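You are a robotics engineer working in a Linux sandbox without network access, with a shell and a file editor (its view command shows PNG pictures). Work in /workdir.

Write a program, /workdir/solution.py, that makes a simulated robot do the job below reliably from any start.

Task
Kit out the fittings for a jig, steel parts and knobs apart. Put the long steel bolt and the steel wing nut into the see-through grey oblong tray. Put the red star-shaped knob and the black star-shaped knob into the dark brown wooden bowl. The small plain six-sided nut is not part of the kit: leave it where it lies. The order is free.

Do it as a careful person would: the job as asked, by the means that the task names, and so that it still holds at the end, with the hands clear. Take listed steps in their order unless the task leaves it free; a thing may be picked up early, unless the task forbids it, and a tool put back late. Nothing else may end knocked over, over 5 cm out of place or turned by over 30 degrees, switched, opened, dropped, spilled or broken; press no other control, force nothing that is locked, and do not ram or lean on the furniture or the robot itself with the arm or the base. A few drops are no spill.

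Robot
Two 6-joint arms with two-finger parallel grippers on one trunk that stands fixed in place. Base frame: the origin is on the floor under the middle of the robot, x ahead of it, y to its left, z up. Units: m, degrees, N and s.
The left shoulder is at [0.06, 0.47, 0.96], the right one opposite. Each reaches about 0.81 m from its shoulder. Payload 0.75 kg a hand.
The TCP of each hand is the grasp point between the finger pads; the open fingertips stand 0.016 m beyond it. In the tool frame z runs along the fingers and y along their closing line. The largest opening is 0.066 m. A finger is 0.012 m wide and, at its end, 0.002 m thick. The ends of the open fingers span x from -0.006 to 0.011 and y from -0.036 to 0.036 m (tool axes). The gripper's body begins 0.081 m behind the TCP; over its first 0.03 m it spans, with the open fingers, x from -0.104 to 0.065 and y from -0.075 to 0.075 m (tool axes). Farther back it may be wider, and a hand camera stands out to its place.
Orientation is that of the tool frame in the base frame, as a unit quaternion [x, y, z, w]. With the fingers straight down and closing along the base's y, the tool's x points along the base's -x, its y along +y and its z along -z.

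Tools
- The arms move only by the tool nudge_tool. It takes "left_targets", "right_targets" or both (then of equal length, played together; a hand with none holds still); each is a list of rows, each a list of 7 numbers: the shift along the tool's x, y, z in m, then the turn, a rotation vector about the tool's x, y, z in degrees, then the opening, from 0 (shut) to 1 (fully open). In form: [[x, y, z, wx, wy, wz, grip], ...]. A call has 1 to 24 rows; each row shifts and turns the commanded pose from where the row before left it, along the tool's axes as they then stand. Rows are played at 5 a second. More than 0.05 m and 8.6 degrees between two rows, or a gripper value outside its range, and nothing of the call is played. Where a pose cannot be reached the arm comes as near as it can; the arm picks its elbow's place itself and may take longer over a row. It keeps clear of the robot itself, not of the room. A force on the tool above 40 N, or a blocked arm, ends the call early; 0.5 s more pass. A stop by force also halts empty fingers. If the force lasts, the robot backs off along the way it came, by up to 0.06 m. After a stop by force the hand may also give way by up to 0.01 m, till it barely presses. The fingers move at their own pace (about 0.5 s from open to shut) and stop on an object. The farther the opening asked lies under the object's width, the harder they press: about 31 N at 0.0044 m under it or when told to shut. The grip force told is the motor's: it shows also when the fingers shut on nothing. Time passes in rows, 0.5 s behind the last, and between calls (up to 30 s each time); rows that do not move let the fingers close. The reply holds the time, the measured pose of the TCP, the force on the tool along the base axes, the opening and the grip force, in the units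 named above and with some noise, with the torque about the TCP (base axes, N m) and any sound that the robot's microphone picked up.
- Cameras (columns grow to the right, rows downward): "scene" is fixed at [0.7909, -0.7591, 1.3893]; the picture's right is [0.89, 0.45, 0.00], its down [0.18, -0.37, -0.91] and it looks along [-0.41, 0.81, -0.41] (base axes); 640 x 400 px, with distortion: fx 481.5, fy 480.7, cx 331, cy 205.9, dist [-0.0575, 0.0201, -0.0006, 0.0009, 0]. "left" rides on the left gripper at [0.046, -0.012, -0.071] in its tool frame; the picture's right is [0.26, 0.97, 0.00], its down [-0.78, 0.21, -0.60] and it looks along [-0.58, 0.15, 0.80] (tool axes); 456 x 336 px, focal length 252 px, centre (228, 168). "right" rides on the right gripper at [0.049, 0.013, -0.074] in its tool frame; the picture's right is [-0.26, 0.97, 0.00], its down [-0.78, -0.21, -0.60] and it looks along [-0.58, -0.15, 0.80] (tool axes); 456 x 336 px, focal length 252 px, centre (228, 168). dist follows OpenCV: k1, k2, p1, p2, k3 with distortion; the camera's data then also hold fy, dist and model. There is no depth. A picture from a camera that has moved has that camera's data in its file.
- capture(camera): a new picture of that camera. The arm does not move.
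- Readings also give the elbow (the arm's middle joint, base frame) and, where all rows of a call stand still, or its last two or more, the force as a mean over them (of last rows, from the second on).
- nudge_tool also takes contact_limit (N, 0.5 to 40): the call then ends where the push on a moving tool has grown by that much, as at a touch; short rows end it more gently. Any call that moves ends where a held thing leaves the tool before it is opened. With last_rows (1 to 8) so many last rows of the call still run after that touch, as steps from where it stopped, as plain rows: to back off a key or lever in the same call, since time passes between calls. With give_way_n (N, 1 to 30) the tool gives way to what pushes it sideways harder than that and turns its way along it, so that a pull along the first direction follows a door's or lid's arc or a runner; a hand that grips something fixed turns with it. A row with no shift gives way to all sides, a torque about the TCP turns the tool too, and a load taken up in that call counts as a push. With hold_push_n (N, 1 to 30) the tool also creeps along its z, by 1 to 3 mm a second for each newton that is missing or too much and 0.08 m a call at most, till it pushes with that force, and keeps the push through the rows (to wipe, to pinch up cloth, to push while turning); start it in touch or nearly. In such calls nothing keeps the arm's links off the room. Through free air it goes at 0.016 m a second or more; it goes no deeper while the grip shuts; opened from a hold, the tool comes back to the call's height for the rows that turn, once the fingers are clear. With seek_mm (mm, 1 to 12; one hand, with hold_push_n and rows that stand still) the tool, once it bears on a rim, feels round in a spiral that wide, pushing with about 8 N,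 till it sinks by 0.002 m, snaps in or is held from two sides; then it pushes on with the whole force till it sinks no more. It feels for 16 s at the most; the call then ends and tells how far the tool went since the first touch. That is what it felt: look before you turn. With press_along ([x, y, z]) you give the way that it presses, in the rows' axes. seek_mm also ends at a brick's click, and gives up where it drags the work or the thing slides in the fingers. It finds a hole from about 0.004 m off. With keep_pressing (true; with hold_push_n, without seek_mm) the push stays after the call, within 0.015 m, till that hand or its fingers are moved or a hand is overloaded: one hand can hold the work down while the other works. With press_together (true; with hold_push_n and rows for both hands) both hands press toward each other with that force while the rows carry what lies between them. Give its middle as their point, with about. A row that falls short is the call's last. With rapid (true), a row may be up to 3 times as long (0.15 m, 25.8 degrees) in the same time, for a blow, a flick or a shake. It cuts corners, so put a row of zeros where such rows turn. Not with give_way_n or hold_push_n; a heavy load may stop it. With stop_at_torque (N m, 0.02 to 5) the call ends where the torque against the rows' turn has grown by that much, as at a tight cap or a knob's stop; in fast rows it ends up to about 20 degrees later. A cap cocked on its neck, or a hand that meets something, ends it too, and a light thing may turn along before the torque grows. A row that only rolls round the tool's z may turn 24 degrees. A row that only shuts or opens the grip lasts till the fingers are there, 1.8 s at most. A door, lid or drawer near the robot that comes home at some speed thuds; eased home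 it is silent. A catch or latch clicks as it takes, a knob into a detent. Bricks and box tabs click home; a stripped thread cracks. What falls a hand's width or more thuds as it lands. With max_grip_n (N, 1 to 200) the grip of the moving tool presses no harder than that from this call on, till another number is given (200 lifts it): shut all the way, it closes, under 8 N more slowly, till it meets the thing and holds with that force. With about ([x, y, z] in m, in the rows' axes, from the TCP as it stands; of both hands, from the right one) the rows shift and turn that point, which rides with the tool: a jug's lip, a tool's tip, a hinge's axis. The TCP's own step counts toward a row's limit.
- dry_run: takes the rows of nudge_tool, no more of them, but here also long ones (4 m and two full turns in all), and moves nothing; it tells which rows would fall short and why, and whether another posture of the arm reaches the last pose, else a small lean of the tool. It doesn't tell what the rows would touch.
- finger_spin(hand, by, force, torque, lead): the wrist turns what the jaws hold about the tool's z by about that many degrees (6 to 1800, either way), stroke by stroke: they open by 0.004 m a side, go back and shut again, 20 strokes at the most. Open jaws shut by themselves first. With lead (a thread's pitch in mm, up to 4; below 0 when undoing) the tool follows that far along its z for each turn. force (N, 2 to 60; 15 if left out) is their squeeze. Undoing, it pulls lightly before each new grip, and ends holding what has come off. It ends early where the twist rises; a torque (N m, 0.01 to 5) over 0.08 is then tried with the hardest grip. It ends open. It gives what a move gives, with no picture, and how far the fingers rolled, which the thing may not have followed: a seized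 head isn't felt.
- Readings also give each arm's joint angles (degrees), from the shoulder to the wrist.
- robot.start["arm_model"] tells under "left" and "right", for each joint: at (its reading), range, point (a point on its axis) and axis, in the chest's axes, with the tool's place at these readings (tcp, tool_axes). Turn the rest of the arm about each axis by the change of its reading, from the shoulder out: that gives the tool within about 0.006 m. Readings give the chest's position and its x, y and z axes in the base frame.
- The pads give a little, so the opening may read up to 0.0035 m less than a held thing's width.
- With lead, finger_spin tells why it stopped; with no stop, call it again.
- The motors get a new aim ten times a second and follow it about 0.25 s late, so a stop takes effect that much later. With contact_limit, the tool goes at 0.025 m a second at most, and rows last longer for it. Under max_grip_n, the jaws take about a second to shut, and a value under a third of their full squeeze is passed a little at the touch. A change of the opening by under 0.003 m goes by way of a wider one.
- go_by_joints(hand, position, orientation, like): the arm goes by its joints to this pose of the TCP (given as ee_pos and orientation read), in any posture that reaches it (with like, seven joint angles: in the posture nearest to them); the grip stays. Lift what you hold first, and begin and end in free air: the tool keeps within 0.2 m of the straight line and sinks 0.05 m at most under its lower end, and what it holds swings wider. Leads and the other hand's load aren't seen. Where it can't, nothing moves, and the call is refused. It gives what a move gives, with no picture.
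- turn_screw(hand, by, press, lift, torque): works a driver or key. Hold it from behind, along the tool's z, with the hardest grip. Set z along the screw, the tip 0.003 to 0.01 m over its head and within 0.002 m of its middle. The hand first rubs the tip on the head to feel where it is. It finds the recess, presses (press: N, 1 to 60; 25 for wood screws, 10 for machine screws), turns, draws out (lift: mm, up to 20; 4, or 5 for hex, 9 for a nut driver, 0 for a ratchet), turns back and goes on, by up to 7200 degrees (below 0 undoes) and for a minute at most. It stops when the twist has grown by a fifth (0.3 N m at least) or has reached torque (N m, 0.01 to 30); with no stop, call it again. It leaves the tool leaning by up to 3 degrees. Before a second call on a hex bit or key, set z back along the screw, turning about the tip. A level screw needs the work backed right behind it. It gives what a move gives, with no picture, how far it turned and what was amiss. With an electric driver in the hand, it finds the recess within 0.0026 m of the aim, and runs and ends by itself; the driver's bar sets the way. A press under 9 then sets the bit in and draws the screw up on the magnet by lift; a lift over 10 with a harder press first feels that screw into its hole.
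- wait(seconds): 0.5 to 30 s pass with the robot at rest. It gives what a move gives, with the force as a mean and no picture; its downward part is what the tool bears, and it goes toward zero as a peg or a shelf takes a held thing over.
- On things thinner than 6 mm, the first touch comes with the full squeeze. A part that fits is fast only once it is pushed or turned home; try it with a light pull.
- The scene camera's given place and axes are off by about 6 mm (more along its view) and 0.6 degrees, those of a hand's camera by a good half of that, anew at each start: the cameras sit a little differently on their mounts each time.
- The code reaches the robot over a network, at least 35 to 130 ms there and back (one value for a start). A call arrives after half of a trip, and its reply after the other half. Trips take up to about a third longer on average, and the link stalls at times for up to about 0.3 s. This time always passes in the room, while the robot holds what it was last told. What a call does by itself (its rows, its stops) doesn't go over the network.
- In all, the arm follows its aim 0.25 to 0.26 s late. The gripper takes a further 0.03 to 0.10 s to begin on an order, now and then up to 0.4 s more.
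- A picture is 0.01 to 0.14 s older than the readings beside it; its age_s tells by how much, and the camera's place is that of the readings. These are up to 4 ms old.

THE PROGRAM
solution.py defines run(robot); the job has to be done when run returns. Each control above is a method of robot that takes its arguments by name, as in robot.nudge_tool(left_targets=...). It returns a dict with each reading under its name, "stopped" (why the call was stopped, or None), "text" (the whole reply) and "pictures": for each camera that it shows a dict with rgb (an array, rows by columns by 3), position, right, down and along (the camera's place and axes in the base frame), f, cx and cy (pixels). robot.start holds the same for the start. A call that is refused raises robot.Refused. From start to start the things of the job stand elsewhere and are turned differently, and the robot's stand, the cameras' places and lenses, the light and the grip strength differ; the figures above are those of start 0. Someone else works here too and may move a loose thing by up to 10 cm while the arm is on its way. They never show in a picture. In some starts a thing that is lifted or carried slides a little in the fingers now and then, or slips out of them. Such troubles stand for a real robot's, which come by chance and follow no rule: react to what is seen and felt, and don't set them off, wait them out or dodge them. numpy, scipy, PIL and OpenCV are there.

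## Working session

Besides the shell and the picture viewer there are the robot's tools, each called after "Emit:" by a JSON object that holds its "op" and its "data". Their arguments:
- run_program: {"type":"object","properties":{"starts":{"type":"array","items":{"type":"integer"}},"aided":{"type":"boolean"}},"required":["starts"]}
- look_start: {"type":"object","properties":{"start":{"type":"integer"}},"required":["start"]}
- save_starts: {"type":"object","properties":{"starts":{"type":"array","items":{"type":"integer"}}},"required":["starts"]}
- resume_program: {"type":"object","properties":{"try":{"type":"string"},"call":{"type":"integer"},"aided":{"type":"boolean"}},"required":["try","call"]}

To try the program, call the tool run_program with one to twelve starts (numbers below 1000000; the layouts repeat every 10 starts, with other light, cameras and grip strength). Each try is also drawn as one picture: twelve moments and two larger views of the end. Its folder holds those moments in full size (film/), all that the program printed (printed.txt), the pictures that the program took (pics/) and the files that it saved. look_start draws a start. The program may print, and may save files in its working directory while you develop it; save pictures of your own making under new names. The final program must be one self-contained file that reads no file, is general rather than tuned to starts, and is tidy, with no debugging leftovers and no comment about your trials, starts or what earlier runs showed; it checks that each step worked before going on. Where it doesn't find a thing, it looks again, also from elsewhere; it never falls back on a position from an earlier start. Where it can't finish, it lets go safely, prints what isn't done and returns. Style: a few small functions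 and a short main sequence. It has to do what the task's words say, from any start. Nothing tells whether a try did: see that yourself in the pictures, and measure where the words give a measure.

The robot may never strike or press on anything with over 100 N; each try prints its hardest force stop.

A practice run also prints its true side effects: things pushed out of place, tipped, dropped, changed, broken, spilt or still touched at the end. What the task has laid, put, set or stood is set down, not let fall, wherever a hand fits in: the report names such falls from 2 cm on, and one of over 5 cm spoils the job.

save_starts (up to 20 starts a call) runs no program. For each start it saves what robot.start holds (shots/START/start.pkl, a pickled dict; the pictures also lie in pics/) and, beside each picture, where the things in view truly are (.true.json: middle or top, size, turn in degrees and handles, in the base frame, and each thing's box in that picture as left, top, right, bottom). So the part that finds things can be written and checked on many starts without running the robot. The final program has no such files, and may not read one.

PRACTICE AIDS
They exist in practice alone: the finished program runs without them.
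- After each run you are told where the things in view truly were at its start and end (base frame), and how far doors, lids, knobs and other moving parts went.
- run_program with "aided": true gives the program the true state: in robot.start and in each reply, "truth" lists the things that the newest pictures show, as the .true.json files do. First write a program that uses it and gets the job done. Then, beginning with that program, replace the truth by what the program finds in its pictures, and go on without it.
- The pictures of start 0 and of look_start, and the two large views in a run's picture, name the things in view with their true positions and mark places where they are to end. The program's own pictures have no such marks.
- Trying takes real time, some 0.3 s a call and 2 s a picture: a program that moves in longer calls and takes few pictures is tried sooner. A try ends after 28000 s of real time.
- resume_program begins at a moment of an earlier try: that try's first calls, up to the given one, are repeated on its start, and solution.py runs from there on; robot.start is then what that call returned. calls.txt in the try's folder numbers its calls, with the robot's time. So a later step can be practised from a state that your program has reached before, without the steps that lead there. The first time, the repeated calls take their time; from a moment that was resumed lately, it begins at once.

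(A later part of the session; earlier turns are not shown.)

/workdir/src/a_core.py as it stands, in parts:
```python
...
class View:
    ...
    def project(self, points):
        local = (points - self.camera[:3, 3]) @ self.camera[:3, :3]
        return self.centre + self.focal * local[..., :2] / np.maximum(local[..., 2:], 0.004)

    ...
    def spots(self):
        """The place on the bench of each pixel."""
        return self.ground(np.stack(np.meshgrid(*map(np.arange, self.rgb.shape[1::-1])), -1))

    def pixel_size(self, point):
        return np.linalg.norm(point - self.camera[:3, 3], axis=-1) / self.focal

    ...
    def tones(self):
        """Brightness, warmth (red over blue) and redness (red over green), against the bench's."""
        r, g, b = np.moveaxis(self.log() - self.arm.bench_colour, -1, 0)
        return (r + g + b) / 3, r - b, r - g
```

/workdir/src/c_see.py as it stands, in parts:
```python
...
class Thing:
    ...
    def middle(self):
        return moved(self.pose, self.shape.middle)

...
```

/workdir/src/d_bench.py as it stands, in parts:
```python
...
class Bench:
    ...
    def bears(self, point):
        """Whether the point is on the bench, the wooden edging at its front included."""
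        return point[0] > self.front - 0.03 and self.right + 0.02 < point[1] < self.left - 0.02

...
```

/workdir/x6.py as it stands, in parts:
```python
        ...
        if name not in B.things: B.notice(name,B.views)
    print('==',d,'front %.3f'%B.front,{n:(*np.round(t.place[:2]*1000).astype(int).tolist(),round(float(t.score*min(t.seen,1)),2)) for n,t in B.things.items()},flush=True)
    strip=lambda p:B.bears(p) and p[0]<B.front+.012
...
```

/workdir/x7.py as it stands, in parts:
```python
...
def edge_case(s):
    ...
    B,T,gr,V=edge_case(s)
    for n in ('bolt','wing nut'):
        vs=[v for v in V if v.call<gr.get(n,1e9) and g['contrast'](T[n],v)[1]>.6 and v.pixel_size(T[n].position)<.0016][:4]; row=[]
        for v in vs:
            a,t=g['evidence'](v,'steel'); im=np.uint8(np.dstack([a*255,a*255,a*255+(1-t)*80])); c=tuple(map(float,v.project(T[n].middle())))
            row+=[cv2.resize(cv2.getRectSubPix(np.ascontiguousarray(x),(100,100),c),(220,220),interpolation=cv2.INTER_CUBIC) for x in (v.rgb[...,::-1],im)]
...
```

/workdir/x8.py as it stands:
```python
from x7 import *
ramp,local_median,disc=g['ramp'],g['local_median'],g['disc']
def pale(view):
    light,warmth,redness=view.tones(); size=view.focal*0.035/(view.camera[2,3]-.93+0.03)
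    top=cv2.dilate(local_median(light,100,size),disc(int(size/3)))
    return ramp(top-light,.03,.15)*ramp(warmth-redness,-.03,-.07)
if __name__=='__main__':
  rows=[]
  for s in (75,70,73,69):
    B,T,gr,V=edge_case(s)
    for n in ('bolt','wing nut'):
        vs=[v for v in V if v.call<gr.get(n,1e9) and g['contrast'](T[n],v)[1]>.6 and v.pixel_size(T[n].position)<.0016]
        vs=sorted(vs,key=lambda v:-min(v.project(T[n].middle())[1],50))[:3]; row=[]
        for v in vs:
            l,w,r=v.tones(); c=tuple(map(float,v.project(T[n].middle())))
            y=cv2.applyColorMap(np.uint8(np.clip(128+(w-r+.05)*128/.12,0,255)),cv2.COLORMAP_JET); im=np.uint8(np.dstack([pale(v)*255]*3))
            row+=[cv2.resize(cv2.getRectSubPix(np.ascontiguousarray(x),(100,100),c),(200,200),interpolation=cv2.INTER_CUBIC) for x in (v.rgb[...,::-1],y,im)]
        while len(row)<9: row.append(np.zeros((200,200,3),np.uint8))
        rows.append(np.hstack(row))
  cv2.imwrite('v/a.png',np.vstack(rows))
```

```bash
cd /workdir && cat src/d_bench.py src/e_job.py; cat x2.py dev_edge.py dev_log.py
```

```text
# ---------------------------------------------------------------- the bench

CELL = 0.0025


def cells(points):
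    return tuple(np.clip((points[:, :2] + [0, 0.75]) / CELL, 0, 599).astype(int).T)


def clearance(relief, poses, cloud):
    """The least height of the cloud over the relief, in any of the poses."""
    points = np.vstack([moved(pose, cloud) for pose in poses])
    return np.min(points[:, 2] - relief[cells(points)])


def gap(points, others):
    return KDTree(points).query(others)[0].min()


class Bench:
    """The arms, and what their cameras have shown of the bench and the things on it."""

    def __init__(self, arms):
        self.arms, self.things, self.hints = arms, {}, {}
        self.views = [view for arm in arms for view in survey(arm)]
        self.matches = calibrate(arms, self.views)
        self.front, self.right, self.left = extent(self.views)
        DEBUG(f"extent {self.front:.3f} {self.right:.3f} {self.left:.3f}")
        for arm in arms:
            arm.bench_front = self.front
        for name in KINDS:
            if name not in self.things:
                self.notice(name, self.views)

    def other(self, arm):
        return self.arms[arm is self.arms[0]]

    def look(self, arm):
        view = View(arm, self.other(arm))
        refine(view, self.views, self.matches)
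        return view

    def look_at(self, spot, distance, swing=0):
        """A view of the spot, by the empty hand that is best placed for it."""
        arm = min(self.arms, key=lambda arm: (arm.load is not None, 2 * np.linalg.norm(spot - arm.shoulder)
                                              + np.linalg.norm(spot - arm.pose()[:3, 3])))
        pose = arm.look_pose(spot, distance, swing)
        self.make_way(arm, [pose], spot)
        self.travel(arm, pose)
        return self.look(arm)

    def is_placed(self, name):
        thing, container = self.things.get(name), self.things.get(JOB[name])
        return bool(thing and container and container.covers(thing.position, 0.006))

    def forget(self, name, spot):
        """Strike a thing from what is known, keeping only where to begin looking for it."""
        self.things.pop(name, None)
        self.hints[name] = np.r_[spot[:2], BENCH]

    def note(self, thing):
        """Keep a thing that has been found; what was laid into it has come along."""
        self.things[thing.name] = thing
        for name, inside in self.things.items():
            if JOB.get(name) == thing.name and inside.place[3] > 0:
                self.things[name] = inside.shifted(thing.position - self.hints[thing.name])

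    def bears(self, point):
        """Whether the point is on the bench, the wooden edging at its front included."""
        return point[0] > self.front - 0.03 and self.right + 0.02 < point[1] < self.left - 0.02

    def notice(self, name, views):
        """Note the thing, and its kin that are not known yet, if the views show them clearly on the bench."""
        known = list(self.things.values()) if len(kin(name)) > 1 else []
        for thing in recognise(kin(name), views, known, self.bears):
            DEBUG(f"  cand {thing.name} {KINDS[thing.name][1].index(thing.shape)} {np.round(thing.place, 3)} {thing.score:.2f}/{thing.seen:.1f}") if thing.score > .3 else 0
            needed = 1 if thing.position[0] > self.front + 0.01 else 2.5    # one view may take a knot for a part
            if thing.name not in self.things and thing.score * min(thing.seen / needed, 1) > 0.5:
                self.note(thing)

    def notice_inside(self, name, views, expected=()):
        """The same for a thing in its container: several views must agree, unless it lies where it is expected."""
        container = self.things.get(JOB.get(name))
        if container is None or name in self.things:
            return
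        known, floor = [self.things[other] for other in kin(name) if other in self.things], ROOM[container.name][0]
        found = recognise([name], views, known, lambda point: container.covers(point, 0.006), floor, expected)
        misses = [min((np.linalg.norm(thing.middle() - spot) for spot in expected), default=1) for thing in found]
        for miss, thing in sorted(zip(misses, found), key=lambda pair: pair[0]):
            DEBUG(f"  inside {thing.name} {KINDS[thing.name][1].index(thing.shape)} {np.round(thing.place, 3)} {thing.score:.2f}/{thing.seen:.1f} {[np.round((thing.middle() - spot) * 1000) for spot in expected]}") if thing.score > .2 else 0
            if thing.score > 0.35 and thing.seen > (0.2 if miss < 0.04 else 1.8):
                self.things.setdefault(name, thing)
        if name == "red knob" and any(red_peeps_out(container, view) for view in views):
            DEBUG(f"  peeps {name in self.things}")
            self.things.setdefault(name, Thing(name, KNOB[0], container.place + [0, 0, 0, floor]))

    def find(self, name):
        """The thing; one that is not known is looked for from three sides where it last was, and then all over."""
        if name in self.things:
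            return self.things[name]
        spots = list(grid((0.45, 0.7), (-0.3, 0.3), (BENCH, BENCH), step=0.26))
        spots += [thing.position for thing in self.things.values() if thing.name == JOB.get(name)]
        if name in self.hints:
            spots = sorted(spots + [self.hints[name]], key=lambda spot: np.linalg.norm(spot - self.hints[name]))
        for spot in spots:
            views = []
            for swing in (0, 35, -35):
                views.append(self.look_at(spot, 0.26 + 1.5 * KINDS[name][1][0].radius, swing))
                self.notice(name, views)
                if len(views) == 3:
                    self.notice_inside(name, views)
                if name in self.things:
                    return self.things[name]
        raise Lost(f"the {name} is nowhere to be seen")

    def follow(self, name, views):
        """Fit a thing anew and return how far that shifts it; infinite if the newest view shows it gone."""
        before = self.things[name]
        self.things[name] = thing = settle(before, views, before.shape.radius / 10)
        shift = np.linalg.norm(thing.points() - before.points(), axis=1).max()
        score, seen = contrast(thing, views[-1])
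        DEBUG(f"  follow {name} {np.round((thing.place - before.place) * [1000, 1000, 57.3, 0], 1)} {score:.2f}/{seen:.1f}")
        if score > (0.45 if name in ROOM else 0.25) and seen > 0.1 and shift < (0.025 if name in ROOM else 0.018):
            return shift
        self.forget(name, before.position)
        self.notice(name, views[-1:])
        return np.inf

    def besides(self, thing):
        return [other for other in self.things.values() if other is not thing]

    def relief(self, margin=3, things=None):
        """Heights to keep above: the things, widened by a margin in cells, and whatever stands at the sides."""
        relief = np.full((600, 600), BENCH, np.float32)
        for thing in things or self.things.values():
            np.maximum.at(relief, cells(thing.points()), thing.points()[:, 2])
        (front, _), (right, left) = cells(np.array([[self.front + 0.03, self.right], [0, self.left]]))
        relief[front:, :right] = relief[front:, left:] = HIGH - 0.02
        return cv2.erode(cv2.dilate(relief, disc(margin + 2)), disc(2))

    def travel(self, arm, goal):
        """Up, over and down to the goal; high enough for the tallest thing, wherever it may stand by now."""
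        start, cloud = arm.pose(), hand_cloud(arm.reading("opening"))
        if np.allclose(goal, start, atol=0.008):
            return
        relief = np.maximum(self.relief(), BENCH + BOWL[:, 2].max())
        cloud = cloud if arm.load is None else np.vstack([cloud, arm.load])
        for height in np.arange(BENCH, HIGH, 0.01):
            way = [arm.raised(start, height), arm.raised(goal, height)]
            if clearance(relief, between(*way, 25), cloud) > 0.02:
                break
        for pose in way + [goal]:
            if not np.allclose(pose, arm.pose(), atol=0.008):
                arm.go(pose, stride=0.03 if arm.load is None else 0.02)

    def make_way(self, arm, poses, spot):
        """Take the other arm clear of the way through these poses: to overlook the spot if it can, else to rest."""
        other, taken = self.other(arm), arm.footprint(between(arm.pose(), poses[0]) + poses)
        places = [other.look_pose(spot, distance, least_tilt=30) for distance in (0.47, 0.55)]
        for place in places if other.load is None else [other.pose()]:
            passing = other.footprint(between(other.pose(), place))
            if gap(taken, other.footprint([place])) > 0.04 and gap(arm.footprint([arm.pose()]), passing) > 0.025:
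                DEBUG(f"  way {other.side} {np.round(place[:3, 3], 2)} gap {gap(taken, other.footprint([place])):.3f}")
                return self.travel(other, place)
        DEBUG(f"  way {other.side} rest gap {gap(taken, other.footprint([other.rest_pose()])):.3f}")
        self.travel(other, other.rest_pose())

    def watch(self, arm, name, within=0.012):
        """Whether the container is about where it is thought to be, for all that the other hand's camera shows."""
        before, view = self.things[name], View(self.other(arm), arm)
        if contrast(before, view)[1] < 0.2 or self.follow(name, [view]) < within:
            self.things[name] = before
        return self.things.get(name) is before


# ---------------------------------------------------------------- planning

def strain(arm, pose, swing):
    """How awkward a pose is for the arm, with room to lift from it; more so where the arm was stopped before."""
    wrist = arm.wrist(pose)
    return ((swing / 60) ** 2 + (max(0, np.linalg.norm(wrist + [0, 0, 0.04]) - 0.575) / 0.014) ** 2
            + 20 * sum(np.linalg.norm(wrist - place) < 0.05 for place in arm.blocked))


def can_take(arm, pose, relief):
    """Whether the arm reaches the pose with its forearm clear of the relief."""
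    return arm.reaches(pose) and clearance(relief, [frame()], arm.forearm(pose)) > 0


def short_of(pose, back):
    """A pose on the way in to a grasp; a flat hand comes in steeper, which spares the wrist a flip."""
    return pose @ frame((0, 0, -back), (0, np.radians(max(0, tilt_of(pose) - 50)) * back / HOVER, 0))


def grip_pose(grip, heading, tilt, depth):
    """The hand around the point, by a depth of 0 to 1; a flat hand judges distance worse, so it reaches farther."""
    farther = depth * 0.007 * ramp(tilt, 30, 60) * frame(rotvec=(0, 0, np.radians(heading)))[:3, 0]
    pose = hand_pose(grip + farther, heading, tilt) @ frame((-0.003, 0, 0.004 * depth - 0.012))
    pose[2, 3] += max(0, BENCH + 0.001 - moved(pose, np.array([0.009, 0, 0.016]))[2])
    return pose


def grasp_options(arm, thing, container):
    """Poses to grip the thing in, with their costs: least for those that are square to it and suit the container."""
    grip, over = moved(thing.pose, thing.shape.grip), container.position + [0, 0, 0.05]
    suited = min((tilt for tilt in range(10, 46, 2) if arm.reaches(hand_pose(over, arm.bearing(over), tilt), 0.58)),
                 default=46)
    for swing in range(-90, 91, 5):
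        heading = arm.bearing(grip) + swing
        askew = abs((heading - np.degrees(thing.place[2]) + 90) % 180 - 90) if thing.shape.period else 0
        for tilt, depth in itertools.product(range(0, 71, 2), (1, 0.5, 0)):
            pose = grip_pose(grip, heading, tilt, depth)
            if (askew < 60 or thing.shape.radius < 0.4 * OPEN) and arm.reaches(pose):
                yield strain(arm, pose, swing) + (askew / 15) ** 2 + ((tilt - suited) / 20) ** 2 + 5 * (1 - depth), pose


def has_way(arm, pose, hand, relief):
    """Whether the hand can come in to the pose and lift from it, clear of the relief."""
    way = between(pose, short_of(pose, HOVER), 8) + between(pose, arm.raised(pose, pose[2, 3] + 0.07), 5)
    return clearance(relief, way, hand) > 0 and all(can_take(arm, stage, relief) for stage in way)


def plan_grasp(bench, thing, container):
    """The arm, pose and opening to grip the thing; the nearer arm, wide open and with a wide margin, if it can."""
    ends = np.array([thing.position, container.position])
    arms = sorted(bench.arms, key=lambda arm: np.linalg.norm(ends - arm.shoulder, axis=1).max())
    openings = [OPEN, min(OPEN, thing.shape.width + 0.024), thing.shape.width + 0.016]
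    hands = [(hand_cloud(opening), hand_cloud(opening, opening / 2)) for opening in openings]
    itself, reliefs = bench.relief(2, [thing]), [bench.relief(margin, bench.besides(thing)) for margin in (3, 1)]
    options = [(cost + 15 * rank + 3 * narrow + 8 * tight, arm, pose, narrow, reliefs[tight])
               for rank, arm in enumerate(arms) if np.linalg.norm(container.position - arm.shoulder) < 0.8
               for cost, pose in grasp_options(arm, thing, container) for narrow in range(3) for tight in range(2)]
    for _, arm, pose, narrow, relief in sorted(options, key=lambda option: option[0]):
        opened, closing = hands[narrow]
        if (clearance(relief, [pose], closing) > 0 and clearance(itself, [pose], opened) > 0
                and has_way(arm, pose, closing, relief)):
            DEBUG(f" grasp {thing.name} {arm.side} margin {3 if relief is reliefs[0] else 1} tilt {tilt_of(pose):.0f} heading {np.degrees(np.arctan2(-pose[0, 1], pose[1, 1])):.0f} yaw {np.degrees(thing.place[2]):.0f} open {openings[narrow]:.3f} D {np.linalg.norm(arm.wrist(pose)):.3f}")
            return arm, pose, openings[narrow]
    bench.forget(thing.name, thing.position)
    raise Trouble("neither hand can get at it")


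def plan_release(bench, arm, container):
    """The pose in which the load rests low and level in the container, and the one over the rim that leads to it."""
    tight, relief, wide = (bench.relief(margin) for margin in (1, 3, 6))
    hand, middle, options = hand_cloud(arm.reading("opening") + RELEASE), arm.load.mean(0), []
    for spot in moved(container.pose, ROOM[container.name][1]):
        for swing in range(-60, 61, 20):
            for tilt in range(0, 77, 4):
                pose = hand_pose(spot, arm.bearing(spot) + swing, tilt)
                pose[:2, 3] += (spot - moved(pose, middle))[:2]
                pose[2, 3] -= min(clearance(tight, [pose], arm.load), clearance(relief, [pose], hand)) - 0.002
                cramped = max(0, -clearance(wide, [pose], np.vstack([hand, arm.load])))
                if can_take(arm, pose, relief):
                    options.append((moved(pose, middle)[2] / 0.002 + cramped / 0.008 + strain(arm, pose, swing)
                                    + ((tilt - tilt_of(arm.source)) / 14) ** 2 + max(0, tilt - 60) / 2, pose))
    for _, pose in sorted(options, key=lambda option: option[0]):
        above = arm.raised(pose, pose[2, 3] + container.points()[:, 2].max() + 0.02 - moved(pose, arm.load)[:, 2].min())
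        way = between(pose, above)
        if min(clearance(relief, way, hand), clearance(tight, way, arm.load)) > -0.002:
            DEBUG(f" release cost {_ - 465:.1f} tilt {tilt_of(pose):.0f} load {np.round(moved(pose, middle) - container.position, 3)} bottom {moved(pose, arm.load)[:, 2].min() - BENCH:.3f} D {np.linalg.norm(arm.wrist(pose)):.3f} back {np.linalg.norm((above - pose)[:2, 3]):.3f} wide {clearance(wide, [pose], hand):.3f}")
            return pose, above
    raise Trouble(f"there is no way into the {container.name}")


# ---------------------------------------------------------------- the job

def track(bench, arm, name, views):
    """Take one more view of the thing before the hand, and of its container; returns where the thing now is."""
    if not bench.watch(arm, JOB[name]):
        raise Trouble(f"the {JOB[name]} is not where it was")
    views.append(bench.look(arm))
    if bench.follow(name, views[-2:]) == np.inf:
        raise Trouble("it is not where it was")
    return bench.things[name]


def pick(bench, arm, name, pose, opening):
    """Close in on the thing, looking at each stage, and grip it."""
    planned, views = bench.things[name].position, []
    arm.set_grip(opening)
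    bench.travel(arm, short_of(pose, HOVER))
    for back, within in ((0.04, 0.006), (0.014, 0.005), (0, 0.0015)):
        arm.go(frame(track(bench, arm, name, views).position - planned) @ short_of(pose, back), within, 0.012)
    thing, arm.source = track(bench, arm, name, views), arm.pose()
    bench.forget(name, thing.position)
    arm.set_grip(0)
    DEBUG(f" gripped {name} {arm.reading('opening')} {arm.reading('grasp_force')} at {np.round(moved(np.linalg.inv(arm.source) @ thing.pose, thing.shape.grip) * 1000, 1)}")
    load = moved(np.linalg.inv(arm.source), thing.points())
    if not EMPTY < arm.reading("opening") < np.ptp(load[:, 1]) + 0.005:
        raise Trouble("the grip missed it")
    arm.load = load


def lower(bench, arm, name):
    """Bring the load down into its container, which the other hand's camera watches; returns the way out."""
    for _ in range(5):
        container = bench.find(JOB[name])
        way = between(*plan_release(bench, arm, container), 4)
        bench.make_way(arm, way[::-1], container.position)
        bench.travel(arm, way[3])
        if bench.watch(arm, container.name):
            arm.go(way[1], 0.005, 0.012, 4)
            arm.go(way[0], 0.003, 0.012, 3)
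            if bench.watch(arm, container.name, 0.025):     # a bowl rocks as the load meets its side
                return way[1], way[3]
            arm.go(way[3], stride=0.012)
    raise Trouble(f"the {JOB[name]} does not stay put")


def let_go(arm, way_out):
    """Open the fingers a little, draw them away through the poses, and open them fully."""
    arm.load = None
    arm.set_grip(max(arm.grip, arm.reading("opening") + RELEASE * (arm.grip == 0)))
    for pose in way_out:
        arm.go(pose, 0.006, 0.012)
    arm.set_grip(OPEN)


def transfer(bench, name):
    """Take one thing to its container and set it down there."""
    thing, container = bench.things[name], bench.things[JOB[name]]
    arm, pose, opening = plan_grasp(bench, thing, container)
    bench.make_way(arm, [short_of(pose, HOVER), pose], container.position)
    pick(bench, arm, name, pose, opening)
    try:
        way_out = lower(bench, arm, name)
    finally:
        if arm.load is None:
            bench.forget(name, arm.pose()[:3, 3])
    laid = thing.shifted(moved(arm.pose(), arm.load.mean(0)) - thing.points().mean(0))
    let_go(arm, way_out)
    bench.things[name] = laid


def confirm(bench, name):
    """Look into the container and check that the thing lies there."""
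    spot = bench.things[name].middle()
    view = bench.look_at(spot, 0.22)
    bench.forget(name, spot)
    bench.follow(JOB[name], [view])
    bench.notice_inside(name, [view], [spot])
    if not bench.is_placed(name):
        raise Trouble(f"it is not seen in the {JOB[name]}")


def clear_hands(bench):
    """Set what a hand still holds back where it came from, and lift the hands off the bench, open."""
    for arm in bench.arms:
        if arm.load is not None:
            bench.make_way(arm, [arm.source], arm.source[:3, 3])
            bench.travel(arm, arm.source)
        if arm.grip < OPEN or arm.pose()[2, 3] < BENCH + 0.06:
            let_go(arm, [arm.raised(arm.pose(), BENCH + 0.1)])


def kit(bench, name):
    """See to it that one thing lies in its container, looking for it anew after any trouble."""
    for _ in range(8):
        try:
            clear_hands(bench)
            bench.find(JOB[name])
            bench.find(name)
            if not bench.is_placed(name):
                transfer(bench, name)
            return confirm(bench, name)
        except Trouble as trouble:
            print(f"{name}: {trouble}")
            if isinstance(trouble, Lost):
                return


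def park(bench, arm):
    """Take the hand, empty and open, up and away from the work."""
    try:
        clear_hands(bench)
        bench.travel(arm, arm.rest_pose())
    except Trouble as trouble:
        print(f"parking: {trouble}")


def run(robot):
    bench = Bench([Arm(robot, "right"), Arm(robot, "left")])
    for name in 2 * list(JOB):          # the second round checks that it all still holds
        kit(bench, name)
    for arm in bench.arms:
        park(bench, arm)
    for name in JOB:
        print(f"The {name} is in the {JOB[name]}." if bench.is_placed(name) else
              f"NOT DONE: the {name} was not seen in the {JOB[name]}.")
from x1 import *
import os
g['DEBUG']=lambda t:0
SET='012_start38 012_start39 012_start40 012_start43 012_start44 012_start45 012_start47 013_start41 019_start48 019_start50 020_start12 020_start42 020_start52 021_start10 021_start11 021_start13 021_start14 021_start15 021_start32 022_start0 022_start3 022_start5 022_start7 022_start8 022_start9 023_start1 023_start17 023_start2 028_start54 035_start64 035_start70 035_start75 035_start78 010_start36 009_start26 009_start25 010_start35'.split()
def bench(d):
    d='runs/'+d; L,rb,arms,V=survey_views(d)
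    if not os.path.exists(d+'/cal2.pkl'):
        g['calibrate'](list(arms.values()),V); pickle.dump({h:(a.errors,a.tips) for h,a in arms.items()},open(d+'/cal2.pkl','wb'))
    for h,(e,t) in pickle.load(open(d+'/cal2.pkl','rb')).items(): arms[h].errors,arms[h].tips=e,t
    for v in V: v.update()
    B=g['Bench'].__new__(g['Bench']); B.arms=list(arms.values()); B.things={}; B.hints={}; B.views=V; B.L=L; B.rb=rb; B.byside=arms
    B.front,B.right,B.left=g['extent'](V)
    for a in B.arms: a.bench_front=B.front
    return B
def later(B,calls=None):
    n_=0
    for i,(n,k,o) in enumerate(B.L):
        if i and 'left_ee_pos' in o:
            for a in B.arms: a.reply=o
        if n=='capture' and k['camera']!='scene':
            n_+=1
            if n_>16 and (calls is None or i in calls):
                B.rb.next=o; a=B.byside[k['camera']]; v=g['View'](a,B.other(a)); v.call=i; yield v
def spots(v): return v.ground(np.stack(np.meshgrid(np.arange(456),np.arange(336)),-1))
if __name__=='__main__':
  for d in SET[int(sys.argv[1])::2]:
    B=bench(d); B.notice('tray',B.views); B.notice('bowl',B.views); tray=B.things['tray']; S=[];T=[]
    for v in B.views+list(later(B)):
        t=np.stack(v.tones(),-1); sp=spots(v); ok=v.log()[...,0]<np.log(242)
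        tr=v.silhouette([tray.points()]); bo=v.silhouette([B.things['bowl'].points()])
        m=v.on_bench&(abs(sp[...,0]-B.front+.022)<.012)&(cv2.dilate(tr|bo,g['disc'](8))==0)&ok
        if m.sum()>300: S.append(np.median(t[m],0))
        m=v.on_bench&(cv2.erode(tr,g['disc'](4))>0)&(bo==0)&ok
        if m.sum()>800 and np.median(t[m],0)[1]<-.1: T.append(np.r_[np.median(t[m],0),np.percentile(t[m][:,0],85)])
    S,T=np.array(S),np.array(T); q=lambda a:np.percentile(a,[0,50,100])
    print(d[4:],'strip light',q(S[:,0]),'warm',q(S[:,1]),'red',q(S[:,2]),'| tray light',q(T[:,0]),'warm',q(T[:,1]),'red',q(T[:,2]),flush=True)

# ---- development: lay the parts on the bench's edging first
def _edge(robot):
    bench = Bench([Arm(robot, "right"), Arm(robot, "left")])
    rng = np.random.default_rng(int(robot.start['pictures']['scene']['f'] * 100))
    old = dict(bench.things)
    for name in JOB:
        for _ in range(4):
            try:
                clear_hands(bench); thing, container = bench.find(name), bench.find(JOB[name])
                arm, pose, opening = plan_grasp(bench, thing, container)
                bench.make_way(arm, [short_of(pose, HOVER), pose], container.position)
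                pick(bench, arm, name, pose, opening)
                thing_at = moved(arm.source, arm.load).mean(0); relief = bench.relief(10)
                for k in range(500):
                    to = np.array([bench.front + rng.uniform(-0.018, 0.01), arm.outward * rng.uniform(0.15, 0.42), thing_at[2] + 0.001])
                    goal = frame(to) @ frame(rotvec=(0, 0, np.radians(arm.bearing(to) + rng.uniform(-60, 60)) - np.arctan2(-pose[0, 1], pose[1, 1]))) @ frame(-thing_at) @ arm.source
                    if arm.reaches(goal, .57) and clearance(relief, [goal], np.vstack([arm.load, hand_cloud(OPEN)])) > -0.003 and moved(goal, arm.load)[:, 0].min() > bench.front - 0.04: break
                else: goal = arm.source
                up = arm.raised(goal, goal[2, 3] + 0.08)
                bench.make_way(arm, [up, goal], container.position); bench.travel(arm, up); arm.go(goal, 0.003, 0.012)
                rel = goal @ np.linalg.inv(arm.source) @ thing.pose
                let_go(arm, [up]); bench.things[name] = Thing(name, thing.shape, (*rel[:2, 3], np.arctan2(rel[1, 0], rel[0, 0]), 0))
                DEBUG(f"LAID {name} {np.round(bench.things[name].place, 3)} front {bench.front:.3f}")
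                break
            except Trouble as t: print('setup', name, t)
    for arm in bench.arms: park(bench, arm)
    if MODE == 'survey':
        arms = [Arm(robot, "right"), Arm(robot, "left")]
        for arm in arms: arm.reply = robot.wait(seconds=0.5)
        bench = Bench(arms)
    else:
        for name in JOB:
            laid = bench.things[name]; bench.forget(name, laid.position + [0.06, rng.uniform(-.05, .05), 0])
    for name in 2 * list(JOB): kit(bench, name)
    for arm in bench.arms: park(bench, arm)
    for name in JOB: print(name, bench.is_placed(name))
_run = _edge


# ---- development harness
import pickle as _pickle
class _Rec:
    def __init__(s, robot): s.r = robot; s.start = robot.start; s.Refused = robot.Refused; s.log = [('start', {}, robot.start)]
    def __getattr__(s, n):
        def f(**k):
            o = getattr(s.r, n)(**k); s.log.append((n, k, o)); return o
        return f
_run = run
def run(robot):
    rec = _Rec(robot)
    try: _run(rec)
    finally:
        import resource; print('peak MB', resource.getrusage(resource.RUSAGE_SELF).ru_maxrss // 1024, 'cpu', resource.getrusage(resource.RUSAGE_SELF).ru_utime)
        _pickle.dump(rec.log, open('log.pkl', 'wb'))

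_REC = []
_init = _Rec.__init__
def _init2(s, robot): _init(s, robot); _REC.append(s)
_Rec.__init__ = _init2
def DEBUG(text):
    t = next((o['time'] for n, k, o in _REC[-1].log[::-1] if 'time' in o), 0)
    print(f'[{len(_REC[-1].log) - 1} {t:.0f}s]', text)
```

```bash
cd /workdir && cat x1.py | head -40; time python3 x8.py
```

```text
from replay import *
import cv2
g=source('a_core.py','b_calib.py','c_see.py','d_bench.py','e_job.py'); g['DEBUG']=print
def survey_views(d):
    L=pickle.load(open(d+'/log.pkl','rb')); rb=Fake(L[0][2])
    arms={h:g['Arm'](rb,h) for h in('right','left')}; V=[]
    for i,(n,k,o) in enumerate(L[1:]):
        if 'left_ee_pos' in o:
            for a in arms.values(): a.reply=o
        if n=='capture' and k['camera']!='scene':
            rb.next=o; a=arms[k['camera']]; V.append(g['View'](a))
            a.bench_colour=np.median(np.vstack([v.log()[v.on_bench] for v in V if v.arm is a]),0)
            if len(V)==16: break
    return L,rb,arms,V
if __name__=='__main__':
    L,rb,arms,V=survey_views(sys.argv[1])
    g['calibrate'](list(arms.values()),V)
    print(g['extent'](V))
    ims=[]
    for v in V:
        light,warmth,_=v.tones()
        plain=(v.on_bench & (abs(warmth - 0.02) < 0.11) & (abs(light + 0.1) < 0.4))
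        im=v.rgb[...,::-1].copy(); im[~plain&v.on_bench]=im[~plain&v.on_bench]*[.5,1,.5]
        ims.append(im)
    cv2.imwrite('v/a.png',np.vstack([np.hstack(ims[i:i+4]) for i in range(0,16,4)]))
    cv2.imwrite('v/b.png',np.max([g['bare_bench'](v) for v in V],0).astype(np.uint8)*255)
real	0m23.260s
user	0m22.789s
sys	0m0.687s
```

View /workdir/v/a.png

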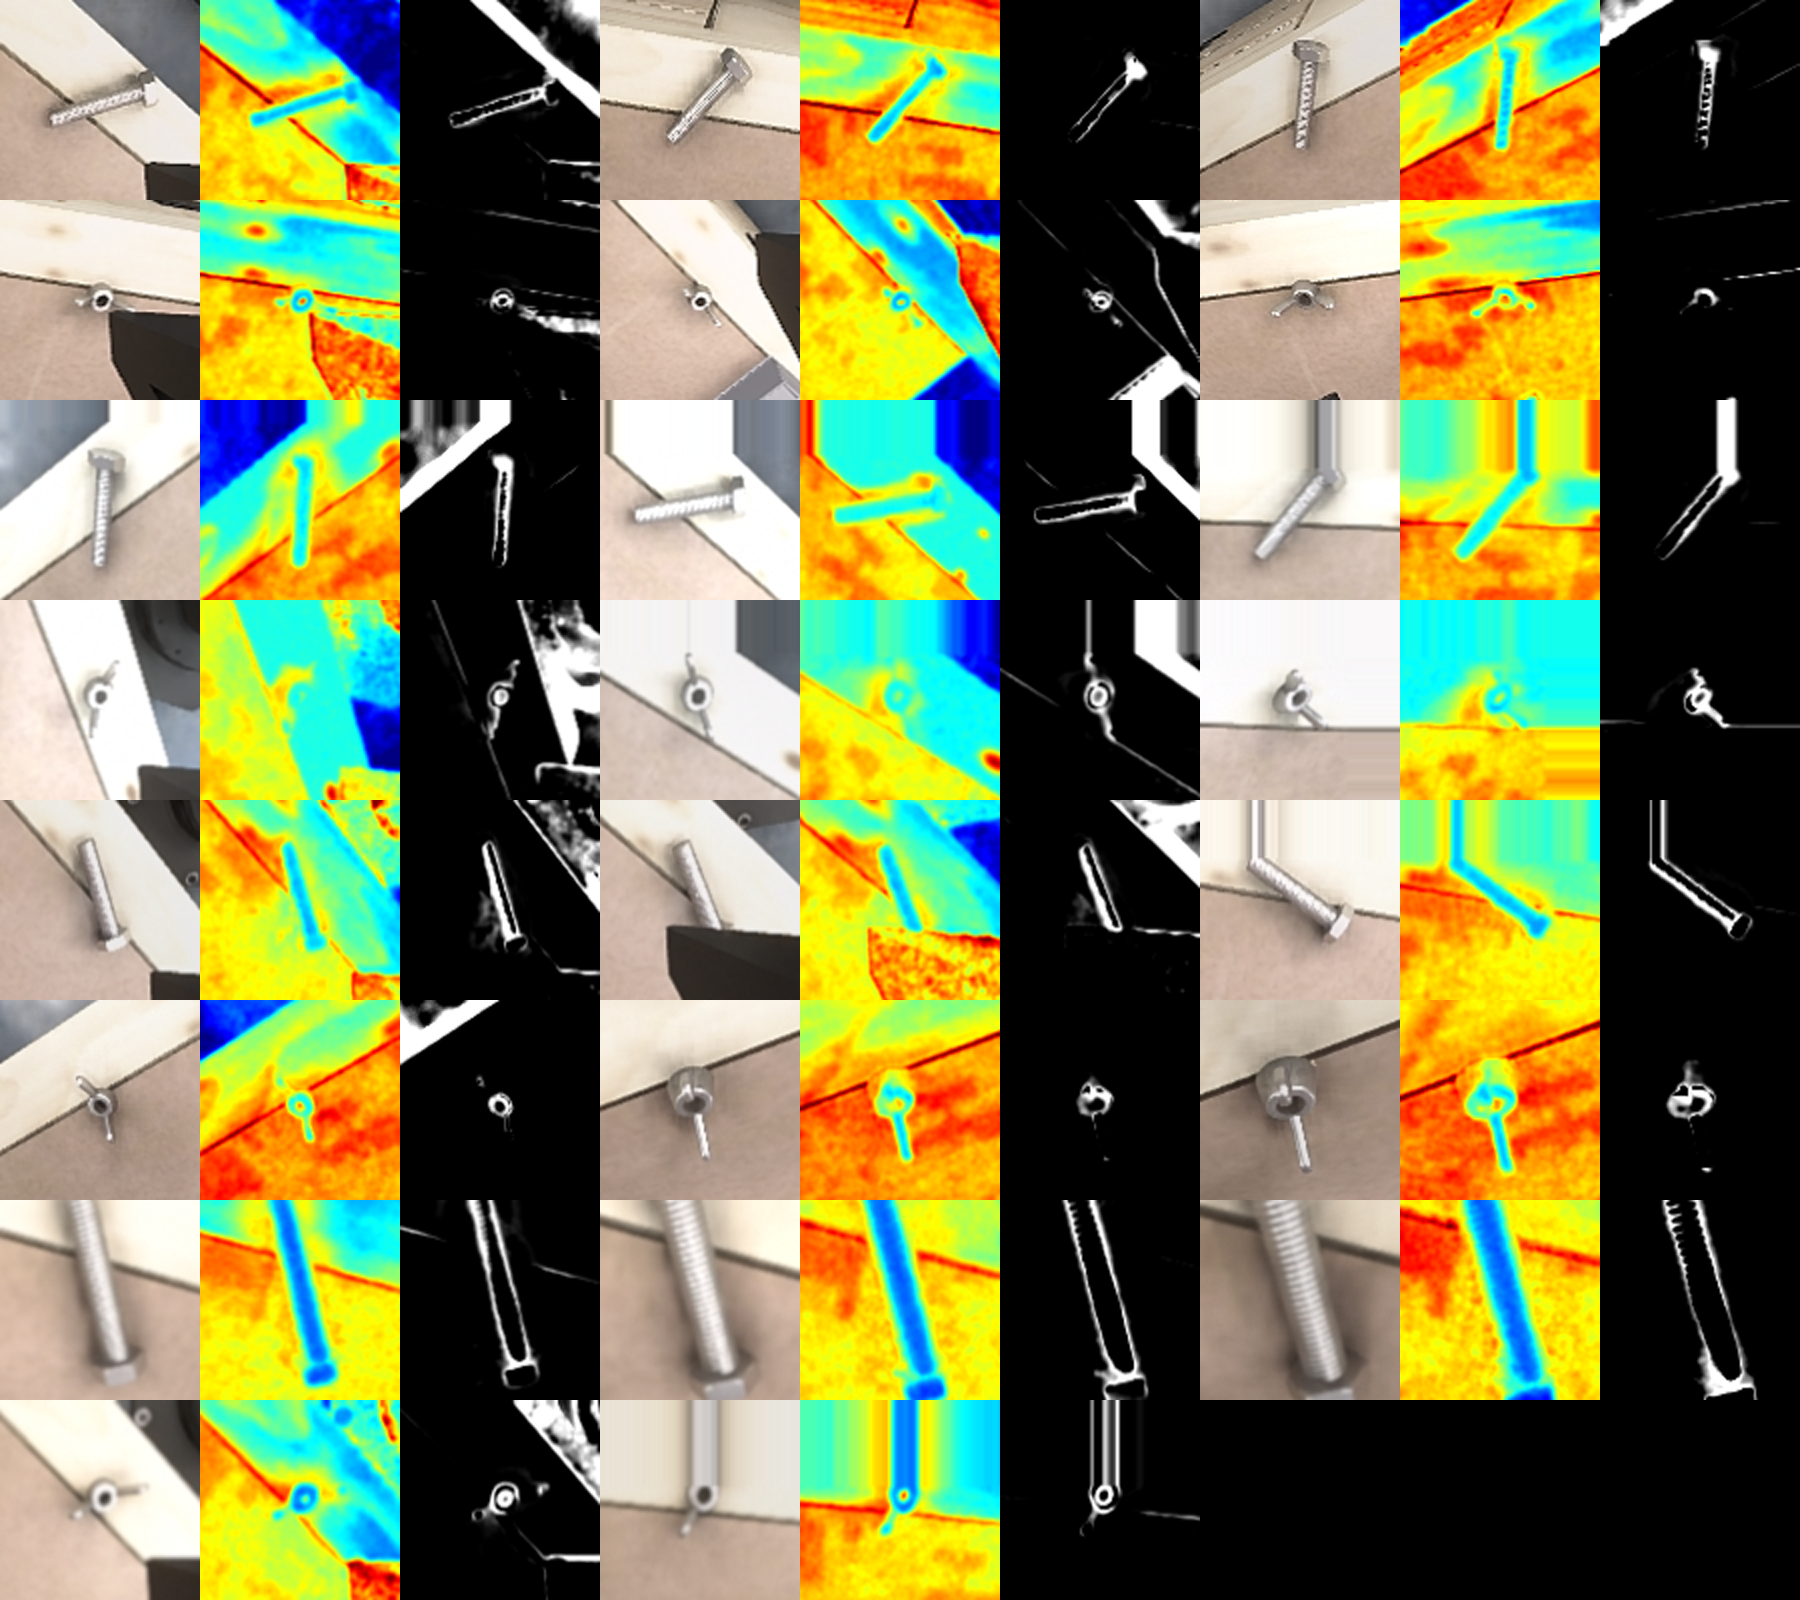

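```bash
cd /workdir && cat > x9.py <<'E'
from x7 import *
ramp,local_median,disc,BENCH=g['ramp'],g['local_median'],g['disc'],g['BENCH']
old=g['LOOKS']['steel']
def make(kind,close=8,edge=.004):
    def steel(view):
        amount,telling=old(view)
        if kind=='old': return amount,telling
        light,warmth,redness=view.tones(); size=view.focal*0.035/(view.camera[2,3]-BENCH+0.03)
        top=cv2.dilate(local_median(light,100,size),disc(int(size/3)))
        ny=ramp(warmth-redness,-.03,-.07)
        past=view.spots()[...,0]-view.arm.bench_front
        inside=past>-0.033
        pale=(ramp(top-light,.03,.15)*ny*inside).astype(np.float32)
        if kind=='B': pale=np.maximum(pale,amount*ny*inside).astype(np.float32)
        pale=cv2.morphologyEx(pale,cv2.MORPH_CLOSE,disc(max(1,int(size/close))))
        if kind=='C': pale=np.maximum(pale,amount)
        return np.where(past<edge,pale,amount),telling&inside
    return steel
def use(f): g['LOOKS']['steel']=f; g['evidence'].cache_clear()
if __name__=='__main__':
  VAR={'old':make('old'),'A8':make('A'),'B8':make('B'),'C8':make('C'),'A6':make('A',6),'A8e':make('A',8,.01)}
  for s in map(int,sys.argv[1:]):
    use(old); B,T,gr,V=edge_case(s)
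    for n in ('bolt','wing nut'):
        vs=[v for v in V if v.call<gr.get(n,1e9) and g['contrast'](T[n],v)[1]>.6 and v.pixel_size(T[n].position)<.0016]
        vs=sorted(vs,key=lambda v:-min(v.project(T[n].middle())[1],50))[:3]
        print(s,n,np.round(T[n].place,3),'front %.3f'%B.front,[v.call for v in vs])
        for k,f in VAR.items():
            use(f)
            r=g['recognise'](g['kin'](n),vs,[B.things['tray'],B.things['bowl']],lambda p:B.bears(p) and p[0]<B.front+.04)
            print('   ',k,' | '.join('%s %d d%.0f t%.0f %.2f/%.1f'%(t.name,g['KINDS'][t.name][1].index(t.shape),np.linalg.norm(t.position-T[n].position)*1000,(np.degrees(t.place[2]-T[n].place[2])+90)%180-90,t.score,t.seen) for t in r[:3]),flush=True)
E
(OMP_NUM_THREADS=1 python3 x9.py 75 70 > o0.txt 2>&1 & OMP_NUM_THREADS=1 python3 x9.py 73 69 > o1.txt 2>&1; wait); cat o0.txt o1.txt
```

```text
75 bolt [ 0.42 -0.32 -0.7   0.  ] front 0.440 [156, 164, 170]
    old bolt 0 d3 t4 0.42/3.0 | wing nut 0 d74 t52 0.17/2.0
    A8 wing nut 0 d111 t-51 0.60/1.7 | bolt 0 d5 t9 0.52/2.6
    B8 wing nut 0 d111 t-51 0.61/1.7 | bolt 0 d2 t9 0.54/2.9
    C8 bolt 0 d3 t4 0.57/2.8
    A6 wing nut 0 d111 t-51 0.59/1.7 | bolt 0 d3 t9 0.52/2.9
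    A8e wing nut 0 d113 t77 0.46/1.7
75 wing nut [ 0.44 -0.21  1.59  0.  ] front 0.440 [164, 167, 198]
    old wing nut 1 d205 t0 0.57/1.0 | wing nut 0 d1 t17 0.48/3.0 | bolt 0 d104 t52 0.45/3.0
    A8 wing nut 0 d4 t0 0.55/2.8 | bolt 0 d102 t55 0.55/2.5
    B8 bolt 0 d102 t55 0.59/2.7 | wing nut 0 d4 t-1 0.54/2.8
    C8 bolt 0 d103 t53 0.57/2.7 | wing nut 1 d203 t0 0.56/1.0 | wing nut 0 d4 t-3 0.50/2.8
    A6 bolt 0 d101 t55 0.56/2.5 | wing nut 0 d3 t0 0.55/2.9
    A8e wing nut 0 d4 t0 0.41/2.8
70 bolt [ 0.32 -0.39 -0.82  0.  ] front 0.331 [169, 166, 161]
    old nut 0 d29 t47 0.45/3.0 | wing nut 0 d223 t-82 0.33/1.0
    A8 bolt 0 d18 t7 0.56/3.0 | wing nut 0 d227 t-78 0.52/1.0
    B8 bolt 0 d15 t10 0.55/3.0 | wing nut 0 d228 t-76 0.53/1.0
    C8 bolt 0 d6 t5 0.55/3.0 | wing nut 0 d53 t-42 0.25/3.0
    A6 bolt 0 d16 t10 0.56/3.0 | wing nut 0 d227 t-79 0.54/1.0
    A8e bolt 0 d6 t7 0.55/3.0 | wing nut 0 d227 t-78 0.52/1.0
70 wing nut [ 0.32 -0.16  0.97  0.  ] front 0.331 [292, 289, 161]
    old nut 0 d60 t-56 0.45/1.0 | bolt 0 d229 t85 0.41/1.0 | wing nut 0 d3 t-8 0.33/3.0
    A8 wing nut 0 d0 t-4 0.54/3.0 | bolt 0 d225 t84 0.60/0.9
    B8 bolt 0 d225 t84 0.60/0.9 | wing nut 0 d1 t-1 0.52/3.0
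    C8 wing nut 0 d1 t-4 0.57/3.0 | nut 0 d60 t-56 0.44/1.0 | bolt 0 d230 t46 0.31/1.0
    A6 bolt 0 d227 t85 0.61/0.9 | wing nut 0 d1 t-4 0.55/3.0
    A8e bolt 0 d228 t87 0.61/1.0 | wing nut 0 d0 t-4 0.55/3.0
73 bolt [ 0.34 -0.29 -1.96  0.  ] front 0.338 [152, 273, 149]
    old nut 0 d113 t-68 0.51/2.0 | bolt 0 d2 t-2 0.44/2.7 | bolt 0 d203 t58 0.63/0.3
    A8 wing nut 0 d111 t-78 0.65/2.0 | bolt 0 d2 t-7 0.64/2.7
    B8 wing nut 0 d111 t-78 0.67/2.0 | bolt 0 d2 t-7 0.62/2.7 | wing nut 1 d205 t75 0.60/0.3
    C8 bolt 0 d1 t-2 0.62/2.7 | bolt 0 d207 t28 0.64/0.4
    A6 wing nut 0 d111 t-78 0.65/2.0 | bolt 0 d2 t-8 0.65/2.6
    A8e wing nut 0 d112 t-78 0.61/2.0 | bolt 0 d1 t-8 0.60/2.7
73 wing nut [ 0.34 -0.4   2.81  0.  ] front 0.338 [155, 285, 288]
    old wing nut 0 d3 t13 0.57/3.0 | nut 0 d122 t19 0.42/1.0
    A8 wing nut 0 d8 t7 0.60/3.0 | wing nut 1 d111 t53 0.47/0.7
    B8 wing nut 0 d8 t7 0.60/3.0 | bolt 0 d108 t81 0.56/1.0
    C8 wing nut 0 d4 t13 0.58/3.0 | wing nut 1 d117 t80 0.39/1.0 | wing nut 1 d88 t32 0.22/0.5
    A6 wing nut 0 d8 t7 0.60/3.0 | bolt 0 d108 t82 0.54/0.9
    A8e wing nut 0 d9 t10 0.57/3.0 | wing nut 0 d105 t84 0.37/1.0
69 bolt [ 0.35 -0.17 -2.65  0.  ] front 0.339 [155, 158, 161]
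    old bolt 0 d2 t3 0.58/3.0
    A8 bolt 0 d1 t1 0.66/3.0
    B8 bolt 0 d2 t1 0.65/3.0
    C8 bolt 0 d1 t3 0.64/3.0
    A6 bolt 0 d1 t1 0.66/3.0
    A8e bolt 0 d2 t1 0.65/3.0
69 wing nut [ 0.33 -0.33  2.6   0.  ] front 0.339 [189, 186]
    old wing nut 0 d1 t3 0.48/1.8 | wing nut 0 d118 t-66 0.53/0.1
    A8 wing nut 0 d3 t3 0.58/1.7
    B8 wing nut 0 d3 t3 0.57/1.7
    C8 wing nut 0 d1 t3 0.58/1.8 | bolt 0 d18 t-63 0.32/1.9 | wing nut 0 d86 t-60 0.29/1.0
    A6 wing nut 0 d3 t3 0.59/1.7
    A8e wing nut 0 d3 t3 0.55/1.7
```

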